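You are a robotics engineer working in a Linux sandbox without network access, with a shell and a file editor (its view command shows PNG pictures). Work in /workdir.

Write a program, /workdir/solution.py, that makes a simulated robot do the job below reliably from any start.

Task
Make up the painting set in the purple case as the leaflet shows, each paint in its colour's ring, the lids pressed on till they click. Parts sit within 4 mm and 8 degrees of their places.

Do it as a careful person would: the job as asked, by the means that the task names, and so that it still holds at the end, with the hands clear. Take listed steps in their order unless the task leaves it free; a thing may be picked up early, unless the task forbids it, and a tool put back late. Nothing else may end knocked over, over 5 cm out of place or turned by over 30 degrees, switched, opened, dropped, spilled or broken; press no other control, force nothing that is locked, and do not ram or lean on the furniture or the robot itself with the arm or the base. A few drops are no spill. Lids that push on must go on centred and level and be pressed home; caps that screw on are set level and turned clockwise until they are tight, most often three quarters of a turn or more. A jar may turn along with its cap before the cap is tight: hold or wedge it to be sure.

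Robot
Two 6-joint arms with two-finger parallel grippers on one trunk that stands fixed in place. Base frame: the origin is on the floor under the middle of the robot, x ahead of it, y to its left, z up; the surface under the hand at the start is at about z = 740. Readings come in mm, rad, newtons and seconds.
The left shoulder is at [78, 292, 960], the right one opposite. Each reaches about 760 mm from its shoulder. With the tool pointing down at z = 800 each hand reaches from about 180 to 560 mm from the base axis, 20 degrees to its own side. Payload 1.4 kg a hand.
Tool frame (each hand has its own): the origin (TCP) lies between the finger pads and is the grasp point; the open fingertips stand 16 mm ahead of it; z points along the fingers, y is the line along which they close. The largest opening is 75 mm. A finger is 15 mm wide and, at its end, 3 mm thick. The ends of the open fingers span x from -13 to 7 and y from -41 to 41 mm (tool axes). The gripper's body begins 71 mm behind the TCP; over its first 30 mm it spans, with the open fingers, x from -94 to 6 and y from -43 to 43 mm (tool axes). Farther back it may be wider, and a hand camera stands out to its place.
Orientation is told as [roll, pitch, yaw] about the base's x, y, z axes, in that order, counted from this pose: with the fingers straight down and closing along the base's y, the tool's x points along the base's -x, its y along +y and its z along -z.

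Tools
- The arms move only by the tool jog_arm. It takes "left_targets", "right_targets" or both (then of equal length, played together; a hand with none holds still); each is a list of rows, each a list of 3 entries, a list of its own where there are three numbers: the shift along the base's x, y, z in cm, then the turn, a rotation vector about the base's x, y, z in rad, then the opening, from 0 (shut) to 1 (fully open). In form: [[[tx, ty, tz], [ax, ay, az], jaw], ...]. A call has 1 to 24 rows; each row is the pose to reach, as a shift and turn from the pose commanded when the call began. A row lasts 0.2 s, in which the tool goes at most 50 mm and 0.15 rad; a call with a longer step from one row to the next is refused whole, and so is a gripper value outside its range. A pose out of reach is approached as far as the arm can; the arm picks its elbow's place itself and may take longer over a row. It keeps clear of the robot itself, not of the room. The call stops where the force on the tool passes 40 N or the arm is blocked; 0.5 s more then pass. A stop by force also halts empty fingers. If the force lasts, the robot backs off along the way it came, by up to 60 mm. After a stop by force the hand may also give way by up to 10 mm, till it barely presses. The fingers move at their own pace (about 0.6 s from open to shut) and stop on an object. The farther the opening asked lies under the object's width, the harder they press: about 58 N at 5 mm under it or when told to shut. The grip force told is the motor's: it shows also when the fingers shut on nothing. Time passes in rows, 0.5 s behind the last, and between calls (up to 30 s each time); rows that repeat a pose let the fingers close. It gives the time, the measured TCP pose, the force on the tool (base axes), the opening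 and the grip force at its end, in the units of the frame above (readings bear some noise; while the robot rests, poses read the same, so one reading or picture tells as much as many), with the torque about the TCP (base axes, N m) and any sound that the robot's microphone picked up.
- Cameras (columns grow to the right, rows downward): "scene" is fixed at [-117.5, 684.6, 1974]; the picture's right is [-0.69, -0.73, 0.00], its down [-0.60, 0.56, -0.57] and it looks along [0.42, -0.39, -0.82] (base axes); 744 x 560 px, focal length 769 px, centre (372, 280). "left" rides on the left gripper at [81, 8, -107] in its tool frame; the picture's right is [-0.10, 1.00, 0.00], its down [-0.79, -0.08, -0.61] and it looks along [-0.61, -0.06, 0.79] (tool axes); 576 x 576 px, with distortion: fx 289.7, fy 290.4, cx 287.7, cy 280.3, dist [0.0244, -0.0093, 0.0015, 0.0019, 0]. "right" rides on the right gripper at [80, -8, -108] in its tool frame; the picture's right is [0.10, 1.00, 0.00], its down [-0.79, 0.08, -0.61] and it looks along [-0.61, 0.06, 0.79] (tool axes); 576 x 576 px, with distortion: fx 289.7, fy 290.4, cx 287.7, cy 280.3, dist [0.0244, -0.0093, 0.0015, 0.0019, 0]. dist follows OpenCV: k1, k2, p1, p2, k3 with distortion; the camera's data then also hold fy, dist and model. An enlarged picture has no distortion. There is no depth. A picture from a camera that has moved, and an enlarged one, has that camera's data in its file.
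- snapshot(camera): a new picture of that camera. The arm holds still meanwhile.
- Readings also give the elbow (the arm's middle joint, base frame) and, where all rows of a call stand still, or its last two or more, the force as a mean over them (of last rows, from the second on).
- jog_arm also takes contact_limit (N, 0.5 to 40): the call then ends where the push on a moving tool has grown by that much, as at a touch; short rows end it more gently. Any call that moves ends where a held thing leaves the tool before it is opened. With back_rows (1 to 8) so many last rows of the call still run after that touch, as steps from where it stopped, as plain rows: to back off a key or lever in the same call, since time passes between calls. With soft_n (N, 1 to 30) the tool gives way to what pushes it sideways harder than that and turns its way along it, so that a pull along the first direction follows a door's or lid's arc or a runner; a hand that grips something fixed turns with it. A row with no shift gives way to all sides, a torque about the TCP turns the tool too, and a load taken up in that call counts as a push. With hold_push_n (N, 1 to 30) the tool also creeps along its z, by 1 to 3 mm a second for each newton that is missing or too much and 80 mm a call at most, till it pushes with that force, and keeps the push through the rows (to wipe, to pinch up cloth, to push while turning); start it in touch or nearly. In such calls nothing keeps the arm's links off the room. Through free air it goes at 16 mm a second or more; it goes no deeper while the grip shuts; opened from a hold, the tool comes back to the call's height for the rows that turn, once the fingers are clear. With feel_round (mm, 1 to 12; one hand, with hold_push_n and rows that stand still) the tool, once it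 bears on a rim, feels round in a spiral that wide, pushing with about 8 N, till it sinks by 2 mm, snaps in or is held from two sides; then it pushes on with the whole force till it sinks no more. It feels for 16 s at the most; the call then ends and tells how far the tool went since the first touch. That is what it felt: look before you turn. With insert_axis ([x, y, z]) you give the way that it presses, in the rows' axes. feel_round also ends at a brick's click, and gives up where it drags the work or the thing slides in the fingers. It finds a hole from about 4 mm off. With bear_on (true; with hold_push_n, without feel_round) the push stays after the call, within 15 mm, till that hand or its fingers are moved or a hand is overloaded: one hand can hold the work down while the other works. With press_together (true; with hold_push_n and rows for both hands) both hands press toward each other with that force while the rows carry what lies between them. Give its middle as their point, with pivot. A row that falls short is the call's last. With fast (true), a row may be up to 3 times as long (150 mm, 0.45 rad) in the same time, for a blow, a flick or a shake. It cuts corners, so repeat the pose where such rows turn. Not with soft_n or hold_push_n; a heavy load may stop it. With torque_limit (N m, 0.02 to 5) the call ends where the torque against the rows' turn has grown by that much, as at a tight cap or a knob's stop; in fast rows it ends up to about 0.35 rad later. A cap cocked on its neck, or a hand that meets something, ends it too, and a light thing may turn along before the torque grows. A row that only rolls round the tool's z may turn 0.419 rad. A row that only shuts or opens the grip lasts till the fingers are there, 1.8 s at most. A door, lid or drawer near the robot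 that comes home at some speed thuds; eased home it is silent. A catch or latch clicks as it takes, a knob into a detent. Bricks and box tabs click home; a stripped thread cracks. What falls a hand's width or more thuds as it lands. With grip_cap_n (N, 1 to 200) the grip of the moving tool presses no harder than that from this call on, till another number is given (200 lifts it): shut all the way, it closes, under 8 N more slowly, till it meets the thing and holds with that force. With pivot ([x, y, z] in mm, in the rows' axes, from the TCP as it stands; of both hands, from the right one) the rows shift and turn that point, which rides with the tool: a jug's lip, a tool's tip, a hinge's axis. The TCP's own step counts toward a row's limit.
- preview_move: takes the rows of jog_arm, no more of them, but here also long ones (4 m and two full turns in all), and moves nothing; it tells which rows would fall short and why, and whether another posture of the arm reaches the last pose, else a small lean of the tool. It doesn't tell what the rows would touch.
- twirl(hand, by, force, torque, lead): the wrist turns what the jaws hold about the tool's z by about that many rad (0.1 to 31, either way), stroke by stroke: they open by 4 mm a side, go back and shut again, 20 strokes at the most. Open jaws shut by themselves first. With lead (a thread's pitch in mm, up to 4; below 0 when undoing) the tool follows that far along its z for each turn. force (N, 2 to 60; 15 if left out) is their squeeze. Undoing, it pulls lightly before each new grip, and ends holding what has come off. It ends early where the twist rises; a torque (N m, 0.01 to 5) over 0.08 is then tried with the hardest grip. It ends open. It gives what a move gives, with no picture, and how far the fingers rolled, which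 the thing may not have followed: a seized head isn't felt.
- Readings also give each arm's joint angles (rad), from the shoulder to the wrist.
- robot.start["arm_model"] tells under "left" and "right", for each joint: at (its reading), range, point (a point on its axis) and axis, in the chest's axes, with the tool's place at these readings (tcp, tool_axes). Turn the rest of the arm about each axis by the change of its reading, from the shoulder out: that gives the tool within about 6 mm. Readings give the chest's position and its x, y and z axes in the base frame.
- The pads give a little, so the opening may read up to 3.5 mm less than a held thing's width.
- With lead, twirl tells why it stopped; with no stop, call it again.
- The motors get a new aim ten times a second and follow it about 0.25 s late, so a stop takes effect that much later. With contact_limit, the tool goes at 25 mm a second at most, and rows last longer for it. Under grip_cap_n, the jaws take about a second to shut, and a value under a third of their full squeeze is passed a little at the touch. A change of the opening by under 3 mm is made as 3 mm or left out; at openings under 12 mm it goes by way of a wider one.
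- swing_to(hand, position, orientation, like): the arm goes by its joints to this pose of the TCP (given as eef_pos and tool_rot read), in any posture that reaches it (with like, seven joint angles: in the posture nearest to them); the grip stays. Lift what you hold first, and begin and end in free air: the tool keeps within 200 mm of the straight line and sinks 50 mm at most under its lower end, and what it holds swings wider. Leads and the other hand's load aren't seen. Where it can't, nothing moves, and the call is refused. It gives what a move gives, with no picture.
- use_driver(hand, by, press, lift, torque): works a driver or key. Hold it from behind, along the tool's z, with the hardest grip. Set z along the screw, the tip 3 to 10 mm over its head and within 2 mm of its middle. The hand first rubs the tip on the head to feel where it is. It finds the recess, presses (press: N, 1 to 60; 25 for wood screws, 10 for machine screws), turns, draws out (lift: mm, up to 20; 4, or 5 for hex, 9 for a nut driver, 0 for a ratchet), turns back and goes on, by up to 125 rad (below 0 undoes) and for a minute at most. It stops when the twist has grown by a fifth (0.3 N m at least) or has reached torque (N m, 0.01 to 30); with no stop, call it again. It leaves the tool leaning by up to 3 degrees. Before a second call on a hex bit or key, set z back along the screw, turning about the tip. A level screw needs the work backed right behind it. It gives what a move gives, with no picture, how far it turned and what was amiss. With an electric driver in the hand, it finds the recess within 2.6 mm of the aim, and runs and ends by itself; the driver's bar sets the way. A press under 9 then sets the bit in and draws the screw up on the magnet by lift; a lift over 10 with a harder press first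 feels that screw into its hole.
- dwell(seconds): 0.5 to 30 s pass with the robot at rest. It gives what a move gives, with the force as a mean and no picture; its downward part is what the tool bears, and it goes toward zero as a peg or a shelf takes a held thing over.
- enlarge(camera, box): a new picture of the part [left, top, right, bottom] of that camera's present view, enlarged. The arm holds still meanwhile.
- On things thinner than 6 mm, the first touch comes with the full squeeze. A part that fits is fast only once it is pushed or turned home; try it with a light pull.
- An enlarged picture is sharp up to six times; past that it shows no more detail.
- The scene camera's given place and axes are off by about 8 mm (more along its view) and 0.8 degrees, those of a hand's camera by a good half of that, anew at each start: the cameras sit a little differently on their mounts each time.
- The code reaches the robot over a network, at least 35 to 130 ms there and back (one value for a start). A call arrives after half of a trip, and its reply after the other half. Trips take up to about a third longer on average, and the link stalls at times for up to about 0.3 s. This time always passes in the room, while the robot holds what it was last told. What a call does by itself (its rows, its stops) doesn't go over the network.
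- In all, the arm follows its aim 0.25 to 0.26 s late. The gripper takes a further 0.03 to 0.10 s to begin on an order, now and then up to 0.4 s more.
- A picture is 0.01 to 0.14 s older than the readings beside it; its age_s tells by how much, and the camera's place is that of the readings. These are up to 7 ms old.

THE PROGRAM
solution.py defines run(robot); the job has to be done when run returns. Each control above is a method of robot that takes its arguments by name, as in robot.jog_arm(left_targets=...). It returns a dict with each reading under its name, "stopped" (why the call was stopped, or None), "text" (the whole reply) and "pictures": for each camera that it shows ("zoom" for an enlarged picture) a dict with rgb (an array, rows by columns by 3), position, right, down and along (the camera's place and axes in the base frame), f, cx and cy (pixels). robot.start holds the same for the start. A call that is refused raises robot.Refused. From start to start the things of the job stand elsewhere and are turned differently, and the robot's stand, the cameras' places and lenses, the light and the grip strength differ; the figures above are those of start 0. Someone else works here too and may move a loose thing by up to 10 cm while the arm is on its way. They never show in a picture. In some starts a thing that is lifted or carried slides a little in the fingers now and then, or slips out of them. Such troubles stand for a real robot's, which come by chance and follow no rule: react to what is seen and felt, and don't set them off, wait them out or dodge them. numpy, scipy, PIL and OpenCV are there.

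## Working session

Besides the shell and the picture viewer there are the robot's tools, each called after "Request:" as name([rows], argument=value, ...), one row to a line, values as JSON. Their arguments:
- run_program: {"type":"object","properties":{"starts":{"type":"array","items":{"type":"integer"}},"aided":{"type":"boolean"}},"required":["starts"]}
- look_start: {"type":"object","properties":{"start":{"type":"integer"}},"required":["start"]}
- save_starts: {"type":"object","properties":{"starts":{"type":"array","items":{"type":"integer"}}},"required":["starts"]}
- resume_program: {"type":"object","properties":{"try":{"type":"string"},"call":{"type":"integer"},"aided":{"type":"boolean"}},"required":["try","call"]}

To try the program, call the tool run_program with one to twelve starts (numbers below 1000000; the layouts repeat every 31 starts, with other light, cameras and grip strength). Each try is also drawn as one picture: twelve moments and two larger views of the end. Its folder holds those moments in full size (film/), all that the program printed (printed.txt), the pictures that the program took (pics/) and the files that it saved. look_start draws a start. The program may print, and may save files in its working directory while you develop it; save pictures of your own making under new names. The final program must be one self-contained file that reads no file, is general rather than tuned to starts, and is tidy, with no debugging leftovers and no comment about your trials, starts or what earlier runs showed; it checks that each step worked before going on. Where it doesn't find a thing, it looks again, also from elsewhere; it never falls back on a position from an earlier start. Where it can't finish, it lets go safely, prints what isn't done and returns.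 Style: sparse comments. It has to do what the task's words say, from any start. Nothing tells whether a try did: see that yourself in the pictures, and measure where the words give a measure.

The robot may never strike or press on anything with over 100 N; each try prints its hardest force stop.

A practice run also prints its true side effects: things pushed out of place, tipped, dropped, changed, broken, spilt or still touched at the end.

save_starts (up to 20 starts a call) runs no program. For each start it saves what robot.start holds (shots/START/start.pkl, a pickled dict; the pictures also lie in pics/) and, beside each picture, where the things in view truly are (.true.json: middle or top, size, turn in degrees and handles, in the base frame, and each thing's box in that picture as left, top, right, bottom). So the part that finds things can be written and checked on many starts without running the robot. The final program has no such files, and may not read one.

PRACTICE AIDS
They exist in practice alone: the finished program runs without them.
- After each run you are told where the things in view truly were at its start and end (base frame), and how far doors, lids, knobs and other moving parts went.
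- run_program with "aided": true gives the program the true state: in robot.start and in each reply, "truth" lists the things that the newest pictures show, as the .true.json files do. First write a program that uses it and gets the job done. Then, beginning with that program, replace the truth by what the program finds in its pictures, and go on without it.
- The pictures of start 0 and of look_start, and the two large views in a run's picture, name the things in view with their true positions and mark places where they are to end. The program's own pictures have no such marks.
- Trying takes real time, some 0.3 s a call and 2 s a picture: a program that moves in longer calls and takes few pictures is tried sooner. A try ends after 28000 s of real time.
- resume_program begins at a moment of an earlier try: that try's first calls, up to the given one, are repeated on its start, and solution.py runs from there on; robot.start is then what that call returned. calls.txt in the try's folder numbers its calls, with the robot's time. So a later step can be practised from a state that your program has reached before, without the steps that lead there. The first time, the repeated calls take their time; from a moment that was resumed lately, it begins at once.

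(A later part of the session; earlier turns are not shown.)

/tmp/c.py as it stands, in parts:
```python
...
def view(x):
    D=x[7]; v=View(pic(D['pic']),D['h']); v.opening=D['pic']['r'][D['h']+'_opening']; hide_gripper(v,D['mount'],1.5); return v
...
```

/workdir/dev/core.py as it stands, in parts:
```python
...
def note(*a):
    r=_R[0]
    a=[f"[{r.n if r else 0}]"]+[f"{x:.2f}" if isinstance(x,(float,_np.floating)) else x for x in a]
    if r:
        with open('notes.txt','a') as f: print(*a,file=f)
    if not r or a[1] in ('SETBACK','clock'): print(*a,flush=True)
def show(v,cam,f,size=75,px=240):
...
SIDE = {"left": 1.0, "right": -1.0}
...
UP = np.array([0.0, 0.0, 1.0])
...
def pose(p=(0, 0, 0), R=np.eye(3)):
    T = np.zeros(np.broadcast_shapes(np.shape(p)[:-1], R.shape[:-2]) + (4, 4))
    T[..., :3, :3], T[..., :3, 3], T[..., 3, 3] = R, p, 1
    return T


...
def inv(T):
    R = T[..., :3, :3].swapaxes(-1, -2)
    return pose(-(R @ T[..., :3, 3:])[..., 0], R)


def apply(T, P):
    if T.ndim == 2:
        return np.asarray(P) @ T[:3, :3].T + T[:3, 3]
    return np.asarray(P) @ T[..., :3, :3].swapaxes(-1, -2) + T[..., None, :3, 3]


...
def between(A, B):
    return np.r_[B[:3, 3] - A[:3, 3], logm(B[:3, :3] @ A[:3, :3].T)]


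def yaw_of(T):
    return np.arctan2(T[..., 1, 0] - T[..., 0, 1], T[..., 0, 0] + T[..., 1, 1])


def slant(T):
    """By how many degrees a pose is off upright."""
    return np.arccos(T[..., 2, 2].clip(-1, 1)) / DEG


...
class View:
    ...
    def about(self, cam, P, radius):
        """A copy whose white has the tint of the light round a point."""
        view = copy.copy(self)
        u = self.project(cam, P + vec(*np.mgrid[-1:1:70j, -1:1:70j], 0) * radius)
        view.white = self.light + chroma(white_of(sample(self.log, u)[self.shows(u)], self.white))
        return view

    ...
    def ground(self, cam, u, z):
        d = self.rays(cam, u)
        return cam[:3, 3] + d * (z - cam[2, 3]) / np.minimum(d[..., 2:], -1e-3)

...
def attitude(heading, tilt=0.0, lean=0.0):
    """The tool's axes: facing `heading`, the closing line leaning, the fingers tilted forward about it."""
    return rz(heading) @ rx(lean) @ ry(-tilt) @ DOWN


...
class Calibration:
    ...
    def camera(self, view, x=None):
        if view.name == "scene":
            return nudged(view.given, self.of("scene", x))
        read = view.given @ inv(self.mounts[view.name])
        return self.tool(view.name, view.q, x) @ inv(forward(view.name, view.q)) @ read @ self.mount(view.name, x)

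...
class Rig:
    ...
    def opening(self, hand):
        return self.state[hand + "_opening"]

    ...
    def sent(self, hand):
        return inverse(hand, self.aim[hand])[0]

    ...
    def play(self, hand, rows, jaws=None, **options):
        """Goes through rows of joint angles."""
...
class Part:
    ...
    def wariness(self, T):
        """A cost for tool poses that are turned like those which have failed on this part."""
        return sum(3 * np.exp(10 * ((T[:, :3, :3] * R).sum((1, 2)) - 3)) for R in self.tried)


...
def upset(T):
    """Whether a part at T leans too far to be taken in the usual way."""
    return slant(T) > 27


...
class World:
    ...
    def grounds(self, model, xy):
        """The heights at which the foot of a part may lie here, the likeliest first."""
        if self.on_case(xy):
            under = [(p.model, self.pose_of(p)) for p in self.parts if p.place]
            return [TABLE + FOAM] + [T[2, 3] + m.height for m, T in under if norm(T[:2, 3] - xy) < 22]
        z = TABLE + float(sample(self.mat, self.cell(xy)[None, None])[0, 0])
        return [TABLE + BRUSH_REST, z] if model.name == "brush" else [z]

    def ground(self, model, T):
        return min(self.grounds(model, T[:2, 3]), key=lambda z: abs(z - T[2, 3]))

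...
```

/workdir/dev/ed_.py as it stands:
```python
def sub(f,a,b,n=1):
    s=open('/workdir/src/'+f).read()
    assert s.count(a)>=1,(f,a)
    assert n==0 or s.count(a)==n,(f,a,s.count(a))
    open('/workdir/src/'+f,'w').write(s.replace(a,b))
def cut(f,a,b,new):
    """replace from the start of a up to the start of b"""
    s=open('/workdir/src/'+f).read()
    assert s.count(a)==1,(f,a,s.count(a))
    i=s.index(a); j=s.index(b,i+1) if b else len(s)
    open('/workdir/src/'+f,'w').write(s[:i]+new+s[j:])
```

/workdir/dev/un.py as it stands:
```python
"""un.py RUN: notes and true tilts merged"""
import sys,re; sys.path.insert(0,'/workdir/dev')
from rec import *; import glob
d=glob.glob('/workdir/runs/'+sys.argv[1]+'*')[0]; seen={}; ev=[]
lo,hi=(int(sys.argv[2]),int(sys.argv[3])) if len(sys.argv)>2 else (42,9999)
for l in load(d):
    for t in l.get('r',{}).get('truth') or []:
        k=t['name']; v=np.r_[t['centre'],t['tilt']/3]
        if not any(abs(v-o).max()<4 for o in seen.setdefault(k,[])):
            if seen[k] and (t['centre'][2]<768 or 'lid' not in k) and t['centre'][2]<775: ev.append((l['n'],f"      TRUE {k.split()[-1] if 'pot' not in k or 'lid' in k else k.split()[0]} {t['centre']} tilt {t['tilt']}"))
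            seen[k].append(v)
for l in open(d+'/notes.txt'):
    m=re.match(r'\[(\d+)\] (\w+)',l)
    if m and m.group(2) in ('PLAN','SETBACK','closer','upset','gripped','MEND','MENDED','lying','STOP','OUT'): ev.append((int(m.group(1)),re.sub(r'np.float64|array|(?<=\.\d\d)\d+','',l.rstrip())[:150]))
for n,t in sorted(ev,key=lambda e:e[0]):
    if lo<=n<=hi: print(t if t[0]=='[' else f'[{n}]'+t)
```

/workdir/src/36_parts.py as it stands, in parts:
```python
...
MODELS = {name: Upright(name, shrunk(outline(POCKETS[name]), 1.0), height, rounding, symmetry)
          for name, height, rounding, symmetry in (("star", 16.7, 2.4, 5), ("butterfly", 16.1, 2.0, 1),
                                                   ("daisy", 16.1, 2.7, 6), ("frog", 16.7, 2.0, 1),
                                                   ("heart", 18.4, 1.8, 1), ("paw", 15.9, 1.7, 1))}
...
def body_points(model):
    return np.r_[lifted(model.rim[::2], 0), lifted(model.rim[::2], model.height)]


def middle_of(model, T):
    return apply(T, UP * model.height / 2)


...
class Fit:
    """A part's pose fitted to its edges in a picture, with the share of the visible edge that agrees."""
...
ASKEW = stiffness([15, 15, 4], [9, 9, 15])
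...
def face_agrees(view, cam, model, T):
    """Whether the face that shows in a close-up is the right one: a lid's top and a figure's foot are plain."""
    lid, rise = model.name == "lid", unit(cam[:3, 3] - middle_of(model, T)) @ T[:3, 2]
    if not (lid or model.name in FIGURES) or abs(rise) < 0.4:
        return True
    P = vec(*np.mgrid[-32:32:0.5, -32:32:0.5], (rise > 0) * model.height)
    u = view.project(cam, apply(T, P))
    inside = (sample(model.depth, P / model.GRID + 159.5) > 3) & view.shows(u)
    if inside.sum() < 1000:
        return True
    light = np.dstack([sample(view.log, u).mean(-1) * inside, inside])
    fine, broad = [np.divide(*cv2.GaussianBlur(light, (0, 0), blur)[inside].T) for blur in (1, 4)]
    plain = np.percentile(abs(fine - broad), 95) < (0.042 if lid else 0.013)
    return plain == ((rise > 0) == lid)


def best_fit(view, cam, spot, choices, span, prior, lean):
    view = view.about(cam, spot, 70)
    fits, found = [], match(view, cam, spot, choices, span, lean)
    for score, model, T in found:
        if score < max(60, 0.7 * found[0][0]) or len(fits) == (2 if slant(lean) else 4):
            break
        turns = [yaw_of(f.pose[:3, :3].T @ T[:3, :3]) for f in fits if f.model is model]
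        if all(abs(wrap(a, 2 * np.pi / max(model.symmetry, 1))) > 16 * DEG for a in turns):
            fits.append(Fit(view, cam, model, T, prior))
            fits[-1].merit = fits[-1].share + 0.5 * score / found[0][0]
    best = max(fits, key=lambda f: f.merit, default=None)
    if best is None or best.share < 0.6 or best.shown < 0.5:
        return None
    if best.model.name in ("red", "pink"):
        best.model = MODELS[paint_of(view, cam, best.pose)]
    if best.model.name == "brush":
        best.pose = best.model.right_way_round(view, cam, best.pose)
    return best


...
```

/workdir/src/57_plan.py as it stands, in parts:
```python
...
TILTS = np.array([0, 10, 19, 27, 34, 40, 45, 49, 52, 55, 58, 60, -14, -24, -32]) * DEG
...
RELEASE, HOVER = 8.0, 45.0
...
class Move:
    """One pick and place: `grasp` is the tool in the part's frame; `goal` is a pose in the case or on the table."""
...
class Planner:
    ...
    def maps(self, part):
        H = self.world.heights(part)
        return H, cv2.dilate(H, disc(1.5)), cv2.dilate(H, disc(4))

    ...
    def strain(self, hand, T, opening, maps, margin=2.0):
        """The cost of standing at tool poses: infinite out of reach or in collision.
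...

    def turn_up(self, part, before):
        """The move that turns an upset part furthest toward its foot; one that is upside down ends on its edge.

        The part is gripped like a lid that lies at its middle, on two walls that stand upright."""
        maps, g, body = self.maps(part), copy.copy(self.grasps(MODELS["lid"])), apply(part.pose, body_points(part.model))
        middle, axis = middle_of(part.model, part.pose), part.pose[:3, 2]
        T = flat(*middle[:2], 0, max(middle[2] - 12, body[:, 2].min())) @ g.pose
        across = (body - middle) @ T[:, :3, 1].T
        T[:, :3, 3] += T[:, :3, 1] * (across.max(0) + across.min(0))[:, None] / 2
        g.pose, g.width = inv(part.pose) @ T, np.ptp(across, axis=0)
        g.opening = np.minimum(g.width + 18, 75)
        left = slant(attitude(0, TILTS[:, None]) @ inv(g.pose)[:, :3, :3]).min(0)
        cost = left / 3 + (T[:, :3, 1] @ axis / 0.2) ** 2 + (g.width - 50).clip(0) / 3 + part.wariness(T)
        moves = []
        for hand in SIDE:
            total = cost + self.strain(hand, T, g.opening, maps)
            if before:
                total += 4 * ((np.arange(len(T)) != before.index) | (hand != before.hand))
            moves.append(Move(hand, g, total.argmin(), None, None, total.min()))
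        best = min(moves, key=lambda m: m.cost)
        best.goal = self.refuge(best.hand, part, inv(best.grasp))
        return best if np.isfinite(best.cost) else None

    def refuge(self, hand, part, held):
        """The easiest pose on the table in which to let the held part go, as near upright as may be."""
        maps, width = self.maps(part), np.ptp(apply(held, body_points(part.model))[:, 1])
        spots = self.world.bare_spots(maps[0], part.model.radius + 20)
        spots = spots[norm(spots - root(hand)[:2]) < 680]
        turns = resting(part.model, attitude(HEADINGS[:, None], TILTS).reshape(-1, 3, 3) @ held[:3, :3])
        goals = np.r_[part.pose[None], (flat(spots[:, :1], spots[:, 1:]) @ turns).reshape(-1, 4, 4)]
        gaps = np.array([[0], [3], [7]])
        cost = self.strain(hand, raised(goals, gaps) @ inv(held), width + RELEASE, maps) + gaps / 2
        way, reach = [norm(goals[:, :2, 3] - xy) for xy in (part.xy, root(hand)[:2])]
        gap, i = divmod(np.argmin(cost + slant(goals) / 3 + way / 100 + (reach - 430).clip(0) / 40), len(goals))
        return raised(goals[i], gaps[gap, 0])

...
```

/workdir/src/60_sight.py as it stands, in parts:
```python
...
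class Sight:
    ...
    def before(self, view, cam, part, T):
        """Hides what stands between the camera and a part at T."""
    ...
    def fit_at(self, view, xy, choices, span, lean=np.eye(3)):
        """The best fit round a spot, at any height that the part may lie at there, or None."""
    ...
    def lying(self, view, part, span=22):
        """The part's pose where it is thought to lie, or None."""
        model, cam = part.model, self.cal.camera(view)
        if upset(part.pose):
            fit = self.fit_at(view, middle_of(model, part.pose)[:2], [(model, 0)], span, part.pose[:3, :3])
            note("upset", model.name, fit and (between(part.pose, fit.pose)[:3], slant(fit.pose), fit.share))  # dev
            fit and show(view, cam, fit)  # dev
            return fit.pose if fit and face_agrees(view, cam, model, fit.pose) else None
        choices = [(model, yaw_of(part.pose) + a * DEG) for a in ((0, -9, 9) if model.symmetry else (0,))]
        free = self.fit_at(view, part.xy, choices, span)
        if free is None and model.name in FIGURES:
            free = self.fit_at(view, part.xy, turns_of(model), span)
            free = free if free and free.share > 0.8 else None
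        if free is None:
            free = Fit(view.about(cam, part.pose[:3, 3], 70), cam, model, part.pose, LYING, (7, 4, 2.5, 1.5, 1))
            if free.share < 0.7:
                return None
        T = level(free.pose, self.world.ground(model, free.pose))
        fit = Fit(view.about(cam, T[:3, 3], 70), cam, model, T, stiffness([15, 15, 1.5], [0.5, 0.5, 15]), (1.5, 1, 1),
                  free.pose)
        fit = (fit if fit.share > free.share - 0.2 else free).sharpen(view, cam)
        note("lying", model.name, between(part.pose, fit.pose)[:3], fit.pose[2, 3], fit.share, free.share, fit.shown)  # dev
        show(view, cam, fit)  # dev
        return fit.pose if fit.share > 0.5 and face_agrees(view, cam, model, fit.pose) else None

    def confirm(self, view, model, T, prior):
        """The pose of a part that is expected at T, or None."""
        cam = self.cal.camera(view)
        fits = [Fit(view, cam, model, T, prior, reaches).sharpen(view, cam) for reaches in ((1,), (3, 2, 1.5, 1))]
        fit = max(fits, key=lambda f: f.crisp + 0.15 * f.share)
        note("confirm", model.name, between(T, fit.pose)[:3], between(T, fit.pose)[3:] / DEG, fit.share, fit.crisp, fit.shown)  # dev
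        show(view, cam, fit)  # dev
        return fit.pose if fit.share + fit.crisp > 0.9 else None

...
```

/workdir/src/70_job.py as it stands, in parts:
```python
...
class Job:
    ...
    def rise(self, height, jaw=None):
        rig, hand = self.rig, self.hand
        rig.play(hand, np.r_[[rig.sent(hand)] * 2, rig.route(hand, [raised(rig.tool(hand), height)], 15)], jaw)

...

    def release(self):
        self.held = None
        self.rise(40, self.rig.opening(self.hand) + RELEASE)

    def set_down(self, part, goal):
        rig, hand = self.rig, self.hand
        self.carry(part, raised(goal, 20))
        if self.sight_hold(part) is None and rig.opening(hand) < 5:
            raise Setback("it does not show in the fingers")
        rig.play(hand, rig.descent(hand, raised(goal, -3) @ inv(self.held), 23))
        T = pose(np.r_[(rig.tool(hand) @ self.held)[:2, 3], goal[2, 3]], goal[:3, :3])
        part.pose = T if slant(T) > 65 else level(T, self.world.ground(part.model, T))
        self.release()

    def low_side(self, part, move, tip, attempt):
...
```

View /tmp/m.png

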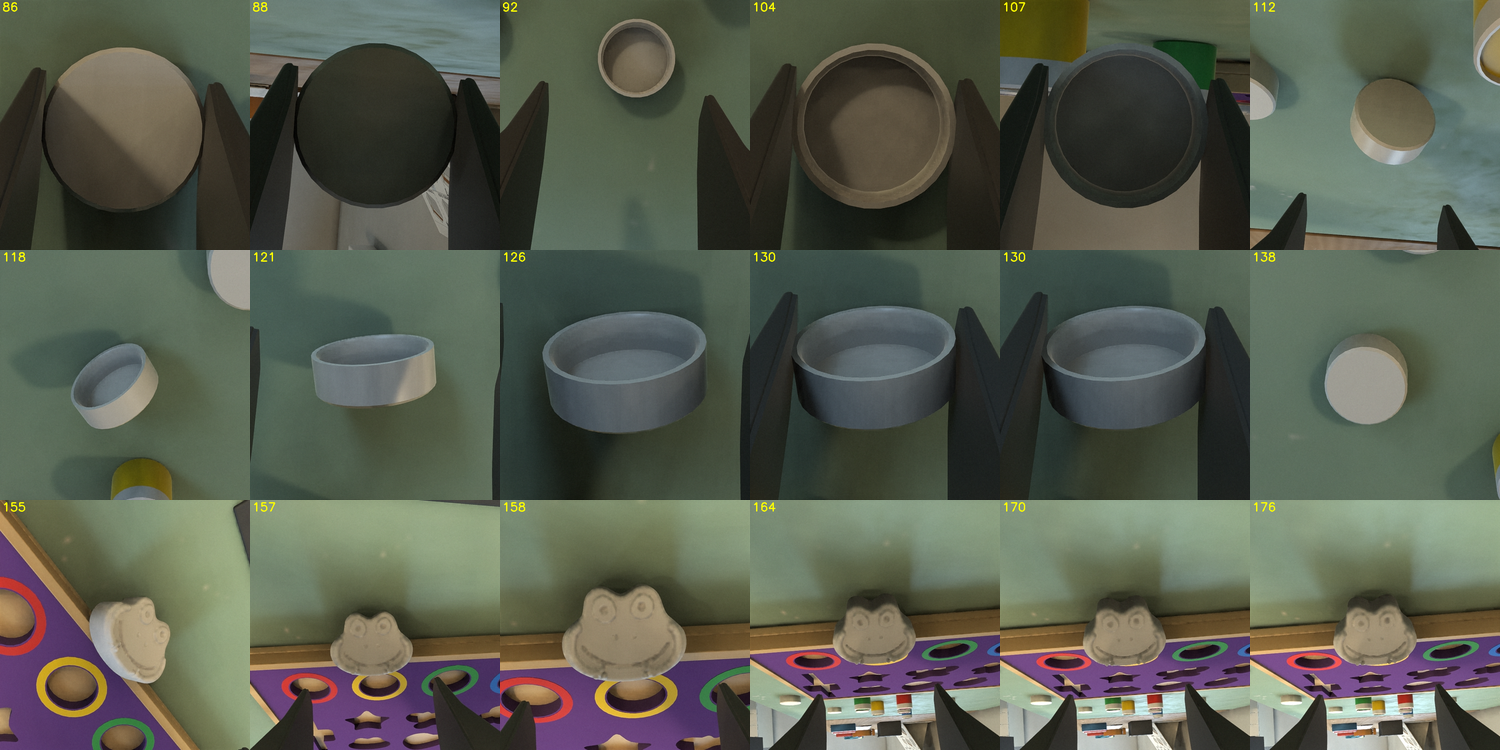

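```bash
cd /workdir/dev && python3 - <<'E'
from ed_ import *
cut('57_plan.py','    def turn_up(self','    def refuge(self','''    def turn_up(self, part, before):
        """The move that turns an upset part furthest toward its foot; one that is upside down ends on its edge.

        The part is gripped like a lid that lies at its middle or lower, on two walls that stand upright."""
        model, g = part.model, copy.copy(self.grasps(MODELS["lid"]))
        middle, body = middle_of(model, part.pose), apply(part.pose, body_points(model))
        depths = np.minimum([12, 7, 2, -2], middle[2] - body[:, 2].min())
        around = [H + min(body[:, 2].min() - self.world.grounds(model, middle[:2])[0], 0) for H in self.maps(part)]
        T = (pose(middle - depths[:, None, None] * UP) @ g.pose).reshape(-1, 4, 4)
        across = (body - middle) @ T[:, :3, 1].T
        T[:, :3, 3] += T[:, :3, 1] * (across.max(0) + across.min(0))[:, None] / 2
        g.pose, g.width = inv(part.pose) @ T, np.ptp(across, axis=0)
        g.opening = np.minimum(g.width + 18, 75)
        left = slant(attitude(0, TILTS[:, None]) @ inv(g.pose)[:, :3, :3]).min(0)
        cost = (left - 15).clip(0) / 2 + (T[:, :3, 1] @ part.pose[:3, 2] / 0.2) ** 2 + (g.width - 50).clip(0) / 3
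        cost += np.repeat([0, 1, 3, 8], len(T) // 4) + part.wariness(T)
        moves = []
        for hand in SIDE:
            total = cost + self.strain(hand, T, g.opening, around)
            if before:
                total += 4 * ((np.arange(len(T)) != before.index) | (hand != before.hand))
            moves.append(Move(hand, g, total.argmin(), None, None, total.min()))
        best = min(moves, key=lambda m: m.cost)
        best.goal = self.refuge(best.hand, part, inv(best.grasp))
        return best if np.isfinite(best.cost) else None

''')
sub('57_plan.py','width + RELEASE, maps) + gaps / 2','width + 2 * RELEASE, maps) + gaps / 2')
sub('57_plan.py','cost + slant(goals) / 3 + way','cost + slant(goals) / 2 + way')
sub('70_job.py','''    def release(self):
        self.held = None
        self.rise(40, self.rig.opening(self.hand) + RELEASE)
''','''    def release(self, by=RELEASE):
        self.held = None
        self.rise(40, self.rig.opening(self.hand) + by)
''')
sub('70_job.py','''self.world.ground(part.model, T))
        self.release()''','''self.world.ground(part.model, T))
        rig.play(hand, [rig.sent(hand)] * 2, rig.opening(hand) + RELEASE)
        self.release()''')
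sub('70_job.py','''    def release(self, by=RELEASE):
        self.held = None
        self.rise(40, self.rig.opening(self.hand) + by)
''','''    def release(self):
        self.held = None
        self.rise(40, self.rig.opening(self.hand) + RELEASE)
''')
cut('60_sight.py','''        if upset(part.pose):
            fit = self.fit_at''','''        choices = [(model, yaw_of(part.pose)''','''        if upset(part.pose):
            return self.still_upset(view, part, span)
''')
sub('60_sight.py','''    def confirm(self''','''    def still_upset(self, view, part, span):
        """The same for a part that is not upright, whose faces may lie in shade."""
        model, cam = part.model, self.cal.camera(view)
        fits = [self.fit_at(view, middle_of(model, part.pose)[:2], [(model, 0)], span, part.pose[:3, :3]),
                Fit(view.about(cam, part.pose[:3, 3], 70), cam, model, part.pose, ASKEW, (7, 4, 2.5, 1.5, 1))]
        fits = [f for f in fits if f and f.share > 0.65 and abs(slant(f.pose) - slant(part.pose)) < 20]
        fit = max(fits, key=lambda f: f.share, default=None)
        note("upset", model.name, fit and (between(part.pose, fit.pose)[:3], slant(fit.pose), fit.share))  # dev
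        fit and show(view, cam, fit)  # dev
        return fit.pose if fit and face_agrees(view, cam, model, fit.pose) else None

    def confirm(self''')
cut('36_parts.py','''    plain = np.percentile(abs(fine''','''def best_fit(''','''    rough, (least, most) = np.percentile(abs(fine - broad), 95), (0.025, 0.042) if lid else (0.013, 0.035)
    note("rough", model.name, rise, rough * 1000)  # dev
    return rough < most if (rise > 0) == lid else rough > least


''')
sub('36_parts.py','''"""Whether the face that shows in a close-up is the right one: a lid's top and a figure's foot are plain."""''','''"""Whether the face that shows in a close-up may be the right one: a lid's top and a figure's foot are plain."""''')
E
cd .. && sed -i "s/'STOP','OUT')/'STOP','OUT','rough')/" dev/un.py; python3 dev/un.py 042_start137 | cut -c1-130 | head -70;  python3 dev/un.py 042_start146 42 135| cut -c1-130
```

```text
[44] closer lid [337.9  12.2 737.6] ('lid', ([336.5,  13. , 739.3]), (0.54), (0.99)) 0.99
[45] closer yellow [ 325.8 -111.6  735.7] ('yellow', ([ 323.8, -109.1,  738.7]), (0.09), (0.95)) 0.95
[46] closer butterfly [319.8 158.5 740. ] None 0
[52] closer butterfly [ 335.6 -678.5  740. ] None 0
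[53] closer butterfly [ 321.6 -725.9  740. ] None 0
[54] closer butterfly [ 288.5 -800.5  740. ] None 0
[60] closer butterfly [321.3 163.2 734.7] ('butterfly', ([319. , 163.3, 739.4]), (1.01), (0.89)) 0.90
[60] PLAN lid [ 462.5 -175. ] right 148.00 None 29.64
[66] upset lid (([ 0.4,  3.4, -0.6]), (179.83), (0.99))
[67] upset lid (([ 0., -0., -0.]), (179.46), (0.99))
[67] PLAN lid [ 462.9 -171.6] right 148.51 None 29.88
[70] gripped 34.80 35.00 22.80
[75]      TRUE lid [441.0, -152.0, 758.0] tilt 87
[76]      TRUE lid [448.0, -173.0, 746.0] tilt 180
[76] PLAN lid [ 441.  -155.3] right 69.51 None 3.62
[78] upset lid (([  8.7, -21.6,  -8.5]), (143.95), (0.70))
[79] upset lid (([-0.4,  1.1,  0.8]), (154.38), (0.88))
[79] SETBACK lid there is no way to take it
[80] MEND lid
[84] closer lid [ 448.8 -174.1  740.9] ('lid', ([ 448.6, -174.2,  752.3]), (179.94), (0.99)) 0.88
[84] PLAN lid [ 448.6 -174.2] right 148.04 None 29.65
[87] upset lid (([-0.8,  3.2,  0.3]), (179.54), (0.99))
[88] upset lid (([ 0., -0., -0.]), (179.39), (0.99))
[88] PLAN lid [ 447.8 -171.1] right 148.51 None 29.81
[91] gripped 34.80 34.98 21.10
[97]      TRUE lid [449.0, -151.0, 758.0] tilt 93
[98] PLAN lid [ 448.  -155.6] right 69.51 None 4.84
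[100] upset lid (([-4.9, -1.4, -0.1]), (90.66), (0.91))
[101] upset lid (([ 0.1,  0. , -0.2]), (90.66), (0.92))
[101] PLAN lid [ 443.2 -156.9] right 66.66 None 3.46
[104] gripped 34.20 34.93 21.50
[109]      TRUE lid [449.0, -154.0, 753.0] tilt 17
[110]      TRUE lid [447.0, -153.0, 746.0] tilt 0
[113] closer lid [ 448.9 -152.   740. ] ('lid', ([ 446.6, -152.7,  739.5]), (0.58), (0.99)) 0.99
[113] MENDED lid None [ 448.9 -152. ] 0
[113] PLAN paw [424.2 462.1] left 0.00 paw 1.02
[118] lying paw [-1.1 -2.5  2.7] 742.70 0.93 0.93 1.00
[119] lying paw [-0.1  0.1  0.2] 742.89 0.93 0.93 1.00
[119] PLAN paw [423.  459.7] left 0.00 paw 0.02
[122] gripped 44.80 45.76 22.40
[126]      TRUE paw [381.0, 9.0, 767.0] tilt 0
[127]      TRUE paw [371.0, 9.0, 760.0] tilt 33
[127] MEND paw
[130] closer paw [370.9   8.  749. ] ('paw', ([375. ,   8.2, 749.8]), (29.94), (0.90)) 0.78
[130] PLAN paw [375.    8.2] left 19.63 None 3.07
[132] upset paw (([-0.2, -0.5,  0.3]), (33.13), (0.71))
[133] upset paw (([ 0., -0., -0.]), (33.21), (0.72))
[133] PLAN paw [374.8   7.7] left 15.79 None 2.76
[136] gripped 40.80 42.00 22.40
[139]      TRUE paw [291.0, -38.0, 772.0] tilt 9
[141]      TRUE paw [289.0, -40.0, 752.0] tilt 7
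[142] PLAN paw [290.1 -39.3] left 10.00 paw 0.04
[144] lying paw [-2.7 -3.  -1.7] 738.25 0.89 0.90 1.00
[145] lying paw [-0.5 -0.1 -0.4] 737.89 0.90 0.90 1.00
[145] PLAN paw [286.9 -42.5] left 10.00 paw 0.04
[148] gripped 40.60 42.05 21.50
[154]      TRUE paw [429.0, 2.0, 759.0] tilt 1
[156] MENDED paw paw [428.4   2. ] 0
[156] PLAN star [350.4 558.7] left 148.00 None 29.64
[159] upset star (([ 0.5, -1.1, -3.2]), (179.42), (0.95))
[160] upset star (([ 0. ,  0. , -0.3]), (178.91), (0.94))
[160] SETBACK star there is no way to take it
[164] MEND star
[167] closer star [351.1 561.2 737.4] ('star', ([350.7, 560.6, 738.3]), (0.74), (0.90)) 0.90
[167] PLAN star [350.7 560.6] left 0.00 star 0.92
[170] lying star [ 1.2 -2.   0.6] 738.84 0.88 0.89 1.00
[171] lying star [-0.1  0.   0.1] 738.96 0.88 0.89 1.00
[171] PLAN star [351.8 558.6] left 0.00 star 0.92
[174] gripped 41.60 42.48 22.30
[180]      TRUE star [490.0, 141.0, 759.0] tilt 0
[44] upset lid (([ 3.2,  1.7, -0. ]), (179.43), (0.99))
[45] upset lid (([ 0. , -0. , -0.1]), (179.62), (0.99))
[45] PLAN lid [ 488.7 -445.8] right 148.21 None 29.77
[48]      TRUE lid [482.0, -449.0, 746.0] tilt 0
[48] gripped 34.50 34.98 26.10
[53]      TRUE lid [477.0, -423.0, 758.0] tilt 84
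[54]      TRUE lid [455.0, -421.0, 746.0] tilt 180
[54] PLAN lid [ 473.7 -418.6] right 96.21 None 12.07
[56] upset lid (([-20.4,   0.1, -10.8]), (119.59), (0.82))
[57] upset lid (([-0.2,  1.8,  3.7]), (140.85), (0.86))
[57] SETBACK lid there is no way to take it
[58] MEND lid
[61] closer lid [ 454.3 -419.6  743.4] ('lid', ([ 454.9, -419.7,  753.1]), (179.81), (0.99)) 0.88
[61] PLAN lid [ 454.9 -419.7] right 147.85 None 29.59
[63] upset lid (([ 1.8,  0.9, -0.4]), (179.61), (0.99))
[64] upset lid (([-0. , -0. , -0.1]), (179.40), (0.99))
[64] PLAN lid [ 456.7 -418.9] right 147.88 None 29.61
[67] gripped 34.50 35.09 20.90
[72]      TRUE lid [468.0, -382.0, 758.0] tilt 95
[73] PLAN lid [ 466.7 -385.1] right 63.89 None 3.62
[76] upset lid (([-0.9, -0.8, -0.5]), (90.71), (0.93))
[77] upset lid (([-0.1, -0.2,  0. ]), (90.73), (0.95))
[77] PLAN lid [ 465.7 -386.1] right 58.74 None 2.58
[80]      TRUE lid [473.0, -365.0, 746.0] tilt 180
[80] gripped 0.00 35.03 13.80
[80] SETBACK lid the fingers missed it
[84] closer lid [ 472.5 -364.3  742.7] ('lid', ([ 472.7, -364.5,  753.1]), (179.77), (0.99)) 0.87
[84] PLAN lid [ 472.7 -364.5] right 147.79 None 29.57
[87] upset lid (([ 2.2,  1.8, -0.5]), (179.72), (0.99))
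[88] upset lid (([-0. ,  0.1, -0.2]), (179.48), (0.99))
[88] PLAN lid [ 474.8 -362.5] right 148.37 None 29.77
[91] gripped 34.00 35.04 21.60
[97] PLAN lid [ 466.6 -375.4] right 72.38 None 4.71
[100] upset lid (([-2. , -0.5,  0.9]), (96.18), (0.93))
[101] upset lid (([-0., -0., -0.]), (96.26), (0.94))
[101] PLAN lid [ 464.6 -375.9] right 72.26 None 4.60
[104] gripped 34.00 34.98 20.90
[109]      TRUE lid [467.0, -382.0, 754.0] tilt 19
[110]      TRUE lid [463.0, -380.0, 746.0] tilt 0
[113] closer lid [ 468.4 -379.   740. ] ('lid', ([ 462.1, -379.1,  739.9]), (0.62), (0.99)) 1.00
[113] MENDED lid None [ 468.4 -379. ] 1
[113] PLAN paw [355.7 442.6] left 24.00 paw 5.56
[118] lying paw [ 0.5 -1.4 -3.4] 736.59 0.93 0.94 1.00
[119] lying paw [0.  0.2 0.1] 736.74 0.94 0.95 1.00
[119] PLAN paw [356.2 441.3] left 24.00 paw 4.56
[122] gripped 45.50 46.71 25.80
[127]      TRUE paw [418.0, 99.0, 770.0] tilt 1
[128]      TRUE paw [424.0, 104.0, 760.0] tilt 43
[128] MEND paw
[131] closer paw [428.8 102.2 742.5] ('paw', ([423.9,  98.7, 750.4]), (43.14), (0.93)) 0.82
[131] SETBACK paw there is no way to take it
[135] closer paw [430.2 102.7 741.5] ('paw', ([424.7,  99.3, 750.1]), (43.23), (0.92)) 0.80
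```

```bash
cd /workdir; ls; wc -l src/*.py; ls dev | head -80
```

```text
cache
dev
pics
runs
shots
solution.py
src
start0
   133 src/10_base.py
    30 src/15_shapes.py
   151 src/20_view.py
   145 src/30_case.py
    80 src/35_gripper.py
   397 src/36_parts.py
   187 src/40_arm.py
   196 src/50_rig.py
   197 src/55_world.py
   281 src/57_plan.py
   254 src/60_sight.py
   540 src/70_job.py
  2591 total
__pycache__
ar.py
bm.py
bm2.py
bs.py
bs2.py
build.py
bv.py
bx.py
by.py
by2.py
by3.py
by4.py
c1.py
c2.py
c3.py
c4.py
c5.py
c6.py
c7.py
cal.pkl
cam.py
cl.py
common.py
core.py
cr.py
cv.py
d1.py
drv.py
ds.py
e1.py
e2.py
e3.py
e4.py
e5.py
e6.py
e7.py
eb.py
ed.py
ed_.py
ef.py
endv.py
f1.py
far.py
ff.py
fh.py
fing.pkl
g1.py
ga.py
gp.py
gs.py
gz.py
head.py
ih.py
ih2.py
ih3.py
k1.py
k2.py
k3.py
kin.py
l1.py
l2.py
l3.py
l4.py
l5.py
l6.py
l7.py
lf.py
lim.py
lo.py
lp.py
lp2.py
lp3.py
lw.py
ly.py
m1.py
m2.py
m3.py
m4.py
m5.py
```

```bash
cd /workdir; cat src/60_sight.py
```

```text
def in_frame(T, mm, deg):
    """A prior whose spreads are given along the axes of T."""
    M = np.kron(np.eye(2), T[:3, :3])
    return M @ stiffness(mm, deg) @ M.T


class Sight:
    """Keeps the calibration and the world up to date from pictures."""

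    def __init__(self, rig, world):
        self.rig, self.cal, self.world = rig, rig.cal, world

    def mask(self, view, cam, bodies):
        """Hides (model, pose) pairs in a copy of the view."""
        view = copy.copy(view)
        view.hidden = view.hidden.copy()
        for model, T in bodies:
            P = apply(T, body_points(model))
            depth = (P - cam[:3, 3]) @ cam[:3, 2]
            if depth.min() > 10:
                view.hide(view.project(cam, P), 1.0 * view.f / depth.mean())
        return view

    def before(self, view, cam, part, T):
        """Hides what stands between the camera and a part at T."""
        view = copy.copy(view)
        view.hidden = view.hidden.copy()
        limit = (T[:3, 3] - cam[:3, 3]) @ cam[:3, 2] - 15
        top = vec(*np.mgrid[-160:160:33j, -104:104:21j], RIM).reshape(-1, 3)
        for P in [apply(self.cal.case(), top)] + [apply(S, body_points(model)) for model, S in self.bodies(part)]:
            depth = (P - cam[:3, 3]) @ cam[:3, 2]
            P = P[(depth > 10) & (depth < limit)]
            if len(P) > 2 and P[:, 2].max() > T[2, 3]:
                view.hide(view.project(cam, P), 8)
        return view

    def bodies(self, without=None):
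        return [(p.model, self.world.pose_of(p)) for p in self.world.parts if p is not without]

    def round_case(self):
        return apply(self.cal.case(), rectangle(-185, 185, -129, 129) + FOAM * UP)

    def case(self, view, bodies=(), rough=False):
        """The case's pose as it shows in this view, or None."""
        filled = [p.place for p in self.world.parts if p.place]
        cam = self.cal.camera(view)
        view = self.mask(view, cam, bodies)
        eye = inv(self.cal.case()) @ cam
        if rough:
            eye = align_case_roughly(view, eye, stiffness(20, 4))
        eye, information, good, share = align_case(view, eye, stiffness(10, 3), filled)
        if good < 25 or share < (0.6 if good < 60 else 0.4):
            note("no case", view.name, good, share)  # dev
            return None
        noise = stiffness(0.05, 0.01) if view.name == "scene" else stiffness(0.5, 0.15)
        self.cal.learn(view.name, lambda x: inv(self.cal.case(x)) @ self.cal.camera(view, x), eye, information, noise)
        cam = self.cal.camera(view)
        eye = align_case(view, inv(self.cal.case()) @ cam, stiffness(1.0, 0.25), filled, (4, 3), eye)[0]
        note("case", view.name, good, share)  # dev
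        return cam @ inv(eye)

    def fingers(self, view):
        mount, information = align_fingers(view, self.cal.mount(view.name), (12, 8, 4, 3))
        if information is None:
            return False
        self.cal.learn(view.name, lambda x: self.cal.mount(view.name, x), mount, information, stiffness(0.4, 0.15))
        return True

    def fit_at(self, view, xy, choices, span, lean=np.eye(3)):
        """The best fit round a spot, at any height that the part may lie at there, or None."""
        model, cam = choices[0][0], self.cal.camera(view)
        uneven = self.world.on_case(xy, 20) or model.name == "brush" or upset(lean)
        prior, best = FAR_OFF if view.name == "scene" else ASKEW if uneven else LYING, None
        for z in self.world.grounds(model, xy):
            fit = best_fit(view, cam, np.r_[xy, z], choices, span, prior, lean)
            if fit and (best is None or fit.share > best.share + 0.1):
                best = fit
        return best

    def closer(self, view, model, T):
        """What lies at T, told from its likes in an enlarged picture, or None. A lost part may lie any way up."""
        view, xy = self.rig.look_at(view.name, apply(T, body_points(model) * [3, 3, 1])), T[:2, 3]
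        if model.name == "brush":
            return self.fit_at(view, xy, [(model, yaw_of(T))], 16)

        def merit(fit):
            agrees = fit and face_agrees(view, self.cal.camera(view), fit.model, fit.pose)
            return fit.share - 0.12 * upset(fit.pose) if agrees else 0

        fits = [self.fit_at(view, xy, UPRIGHTS, 16)]
        if merit(fits[0]) < 0.8:
            for lost in {p.model for p in self.world.lost() if p.near is not None and p.model.name != "brush"}:
                fits += [self.fit_at(view, xy, turns_of(lost), 22, lean) for lean in LEANS]
        best = max(fits, key=merit)
        note("closer", model.name, T[:3, 3], best and (best.model.name, best.pose[:3, 3], slant(best.pose), best.share), merit(best))  # dev
        best and show(view, self.cal.camera(view), best)  # dev
        return best if merit(best) >= 0.6 else None

    def scan(self, view, low, high):
        """Takes in the parts that show on the table between two corners."""
        world = self.world

        def skip(P):
            return world.on_case(P, 6) or world.behind_leaflet(P) > 0

        for fit in detect(view, self.cal.camera(view), low, high, skip, self.fit_at):
            known = any(norm(p.xy - fit.pose[:2, 3]) < 20 for p in world.loose(fit.model.name))
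            fit = fit if known or view.name == "scene" else self.closer(view, fit.model, fit.pose)
            if fit and not skip(fit.pose[:3, 3]):
                world.absorb(fit)
        note("scan", view.name, "lost", [p.model.name for p in world.lost()])  # dev

    def seek(self, view, part, xy):
        """Looks for one part all round a spot, also on the case and among other things."""
        world, model, cam = self.world, part.model, self.cal.camera(view)
        for place in world.places(model.name) * (model.name != "lid"):
            if self.seated(view, model, place, 0.65):
                part.pose, part.place = self.cal.case() @ home(model, place), place
                return
        bodies = [(m, T) for m, T in self.bodies() if m is model or m.name not in PAINTS]
        known = [unit(apply(T, UP * m.height) - cam[:3, 3]) for m, T in bodies]
        spots = [xy + d for d in itertools.product(np.arange(-150, 151, 50), repeat=2)]
        spots = [spot for spot in spots if world.behind_leaflet(spot) < 0]
        fits = [self.fit_at(view, spot, turns_of(model), 30) for spot in spots]
        fits = sorted((f for f in fits if f and f.model is model), key=lambda f: -f.share)
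        for T in [f.pose for f in fits] + self.patches(view, model, spots):
            ray = apply(T, UP * model.height) - cam[:3, 3]
            if all(norm(unit(ray) - k) * norm(ray) > 12 for k in known):
                known.append(unit(ray))
                fit = self.closer(view, model, T)
                if fit and fit.model is model:
                    world.put(part, fit.pose)
                    return

    def patches(self, view, model, spots):
        """Rough poses for the largest patches of a part's colours that no known part accounts for."""
        cam = self.cal.camera(view)
        view = self.mask(view, cam, self.bodies())
        found = [match(view, cam, np.r_[spot, TABLE], [(model, 0)], 30)[0] for spot in spots]
        best = []
        for score, _, T in sorted(found, key=lambda f: -f[0]):
            apart = all(norm(T[:2, 3] - other[:2, 3]) > 35 for other in best)
            if score > 200 and apart and self.world.behind_leaflet(T[:2, 3] + [25, 0]) < 0:
                best.append(T)
        return best[:3]

    def lying(self, view, part, span=22):
        """The part's pose where it is thought to lie, or None."""
        model, cam = part.model, self.cal.camera(view)
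        if upset(part.pose):
            return self.still_upset(view, part, span)
        choices = [(model, yaw_of(part.pose) + a * DEG) for a in ((0, -9, 9) if model.symmetry else (0,))]
        free = self.fit_at(view, part.xy, choices, span)
        if free is None and model.name in FIGURES:
            free = self.fit_at(view, part.xy, turns_of(model), span)
            free = free if free and free.share > 0.8 else None
        if free is None:
            free = Fit(view.about(cam, part.pose[:3, 3], 70), cam, model, part.pose, LYING, (7, 4, 2.5, 1.5, 1))
            if free.share < 0.7:
                return None
        T = level(free.pose, self.world.ground(model, free.pose))
        fit = Fit(view.about(cam, T[:3, 3], 70), cam, model, T, stiffness([15, 15, 1.5], [0.5, 0.5, 15]), (1.5, 1, 1),
                  free.pose)
        fit = (fit if fit.share > free.share - 0.2 else free).sharpen(view, cam)
        note("lying", model.name, between(part.pose, fit.pose)[:3], fit.pose[2, 3], fit.share, free.share, fit.shown)  # dev
        show(view, cam, fit)  # dev
        return fit.pose if fit.share > 0.5 and face_agrees(view, cam, model, fit.pose) else None

    def still_upset(self, view, part, span):
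        """The same for a part that is not upright, whose faces may lie in shade."""
        model, cam = part.model, self.cal.camera(view)
        fits = [self.fit_at(view, middle_of(model, part.pose)[:2], [(model, 0)], span, part.pose[:3, :3]),
                Fit(view.about(cam, part.pose[:3, 3], 70), cam, model, part.pose, ASKEW, (7, 4, 2.5, 1.5, 1))]
        fits = [f for f in fits if f and f.share > 0.65 and abs(slant(f.pose) - slant(part.pose)) < 20]
        fit = max(fits, key=lambda f: f.share, default=None)
        note("upset", model.name, fit and (between(part.pose, fit.pose)[:3], slant(fit.pose), fit.share))  # dev
        fit and show(view, cam, fit)  # dev
        return fit.pose if fit and face_agrees(view, cam, model, fit.pose) else None

    def confirm(self, view, model, T, prior):
        """The pose of a part that is expected at T, or None."""
        cam = self.cal.camera(view)
        fits = [Fit(view, cam, model, T, prior, reaches).sharpen(view, cam) for reaches in ((1,), (3, 2, 1.5, 1))]
        fit = max(fits, key=lambda f: f.crisp + 0.15 * f.share)
        note("confirm", model.name, between(T, fit.pose)[:3], between(T, fit.pose)[3:] / DEG, fit.share, fit.crisp, fit.shown)  # dev
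        show(view, cam, fit)  # dev
        return fit.pose if fit.share + fit.crisp > 0.9 else None

    def in_jaws(self, view, part):
        """The pose of the part between the open fingers, or None."""
        view = self.before(view, self.cal.camera(view), part, part.pose)
        T = self.confirm(view, part.model, part.pose, stiffness([2.5, 2.5, 1], [1, 1, 2]))
        return self.lying(view, part, 12) if T is None else T

    def under_lid(self, view, T, lid):
        """The pose of a lid at T, moved to where its pot shows; `lid` is where the held lid is."""
        pot = raised(T, FLOOR - LID_ON)
        colour = min(PAINTS, key=lambda c: norm(apply(self.cal.case(), [*PAINTS[c], 0])[:2] - T[:2, 3]))
        view = self.mask(view, self.cal.camera(view), [(MODELS["lid"], lid)])
        seen = self.confirm(view, Sunk(MODELS[colour], FOAM - FLOOR + 1), pot, stiffness([1.2, 1.2, 0.7], 0.3))
        return T if seen is None else pose((seen - pot)[:3, 3]) @ T

    def in_hand(self, view, part, held):
        """The part's pose in the tool's frame, looked for about `held`, or None."""
        model, cam = part.model, self.cal.camera(view)
        tool = cam @ inv(self.cal.mount(view.name))
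        guess = tool @ held
        view = self.before(view, cam, part, guess)
        near, straight, wide = [in_frame(tool, *s) for s in (([2, 1, 2], [1, 2.5, 2]), ([8, 1, 8], [0.3, 0.3, 1]),
                                                             ([10, 1.5, 10], [3, 15, 8]))]
        fits = [Fit(view, cam, model, guess, prior, reaches).sharpen(view, cam, near)
                for prior, reaches in ((near, (1,)), (straight, (2.5, 1.5, 1)), (near, (2.5, 1.5, 1, 1)))]
        slid = []
        for x, z, pitch in itertools.product((0, -5, 5), (0, -5, 5, 10), (0, -12, 12)):
            start = nudged(guess, np.r_[tool[:3, :3] @ [x, 0, z], tool[:3, 1] * pitch * DEG])
            slid += [Fit(view, cam, model, start, prior, (4, 2.5, 1.5, 1)) for prior in (wide, straight)[:1 + (x == 0)]]
        for fit in sorted(slid, key=lambda f: -f.share):
            if len(fits) < 8 and all(norm(between(f.pose, fit.pose) * [1, 1, 1, 25, 25, 25]) > 1.2 for f in fits):
                fits.append(fit.sharpen(view, cam, wide))

        def merit(fit):
            x = between(guess, fit.pose)
            return fit.crisp + 0.15 * fit.share - 0.03 * np.log1p(x @ near @ x)

        best = max(fits, key=merit)
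        note("in hand", between(guess, best.pose)[:3], between(guess, best.pose)[3:] / DEG, best.share, best.crisp, fits.index(best))  # dev
        show(view, cam, best)  # dev
        return inv(tool) @ best.pose if best.share + best.crisp > 0.8 else None

    def seated(self, view, model, place, least=0.4):
        """Whether such a part shows in this place, by its outline and the colour of its top."""
        cam, T = self.cal.camera(view), self.cal.case() @ home(model, place)
        if model.name == "brush":
            fit, top = self.bedded(view, cam, T), 1.0
        else:
            shown = model if model.name == "lid" else Sunk(model, FOAM - FLOOR + 1)
            fit = Fit(view, cam, shown, T, stiffness([1.5, 1.5, 0.7], 2), (2.5, 1.5, 1))
            hue, rim = model.layers[-1]
            u = view.project(cam, apply(T, rim * [0.5, 0.5, 1]))
            top = (hue_maps(sample(view.log, u[None]), view.white)[hue] * view.shows(u)).mean()
        off = between(T, fit.pose)
        note("seated", model.name, off[:3], off[3:] / DEG, fit.share, fit.shown, top)  # dev
        show(view, cam, fit)  # dev
        return min(fit.share, (1 + top) / 2) > least and norm(off[:3]) < 3.5

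    @staticmethod
    def bedded(view, cam, T):
        """The best fit of a brush that lies in its slot at T, or with either end up on the foam."""
        shown, prior = Sunk(MODELS["brush"], 4.7), in_frame(T, [0.7, 1.5, 0.5], [0.5, 1, 0.3])
        fits = [Fit(view, cam, shown, T @ pose((0, 4 * up, 4 * abs(up)), rx(3.7 * up * DEG)), prior, (2.5, 1.5, 1))
                for up in (0, 1, -1)]
        return max(fits, key=lambda f: f.sharpen(view, cam).crisp + 0.3 * f.share + 0.06 * (f is fits[0]))
```

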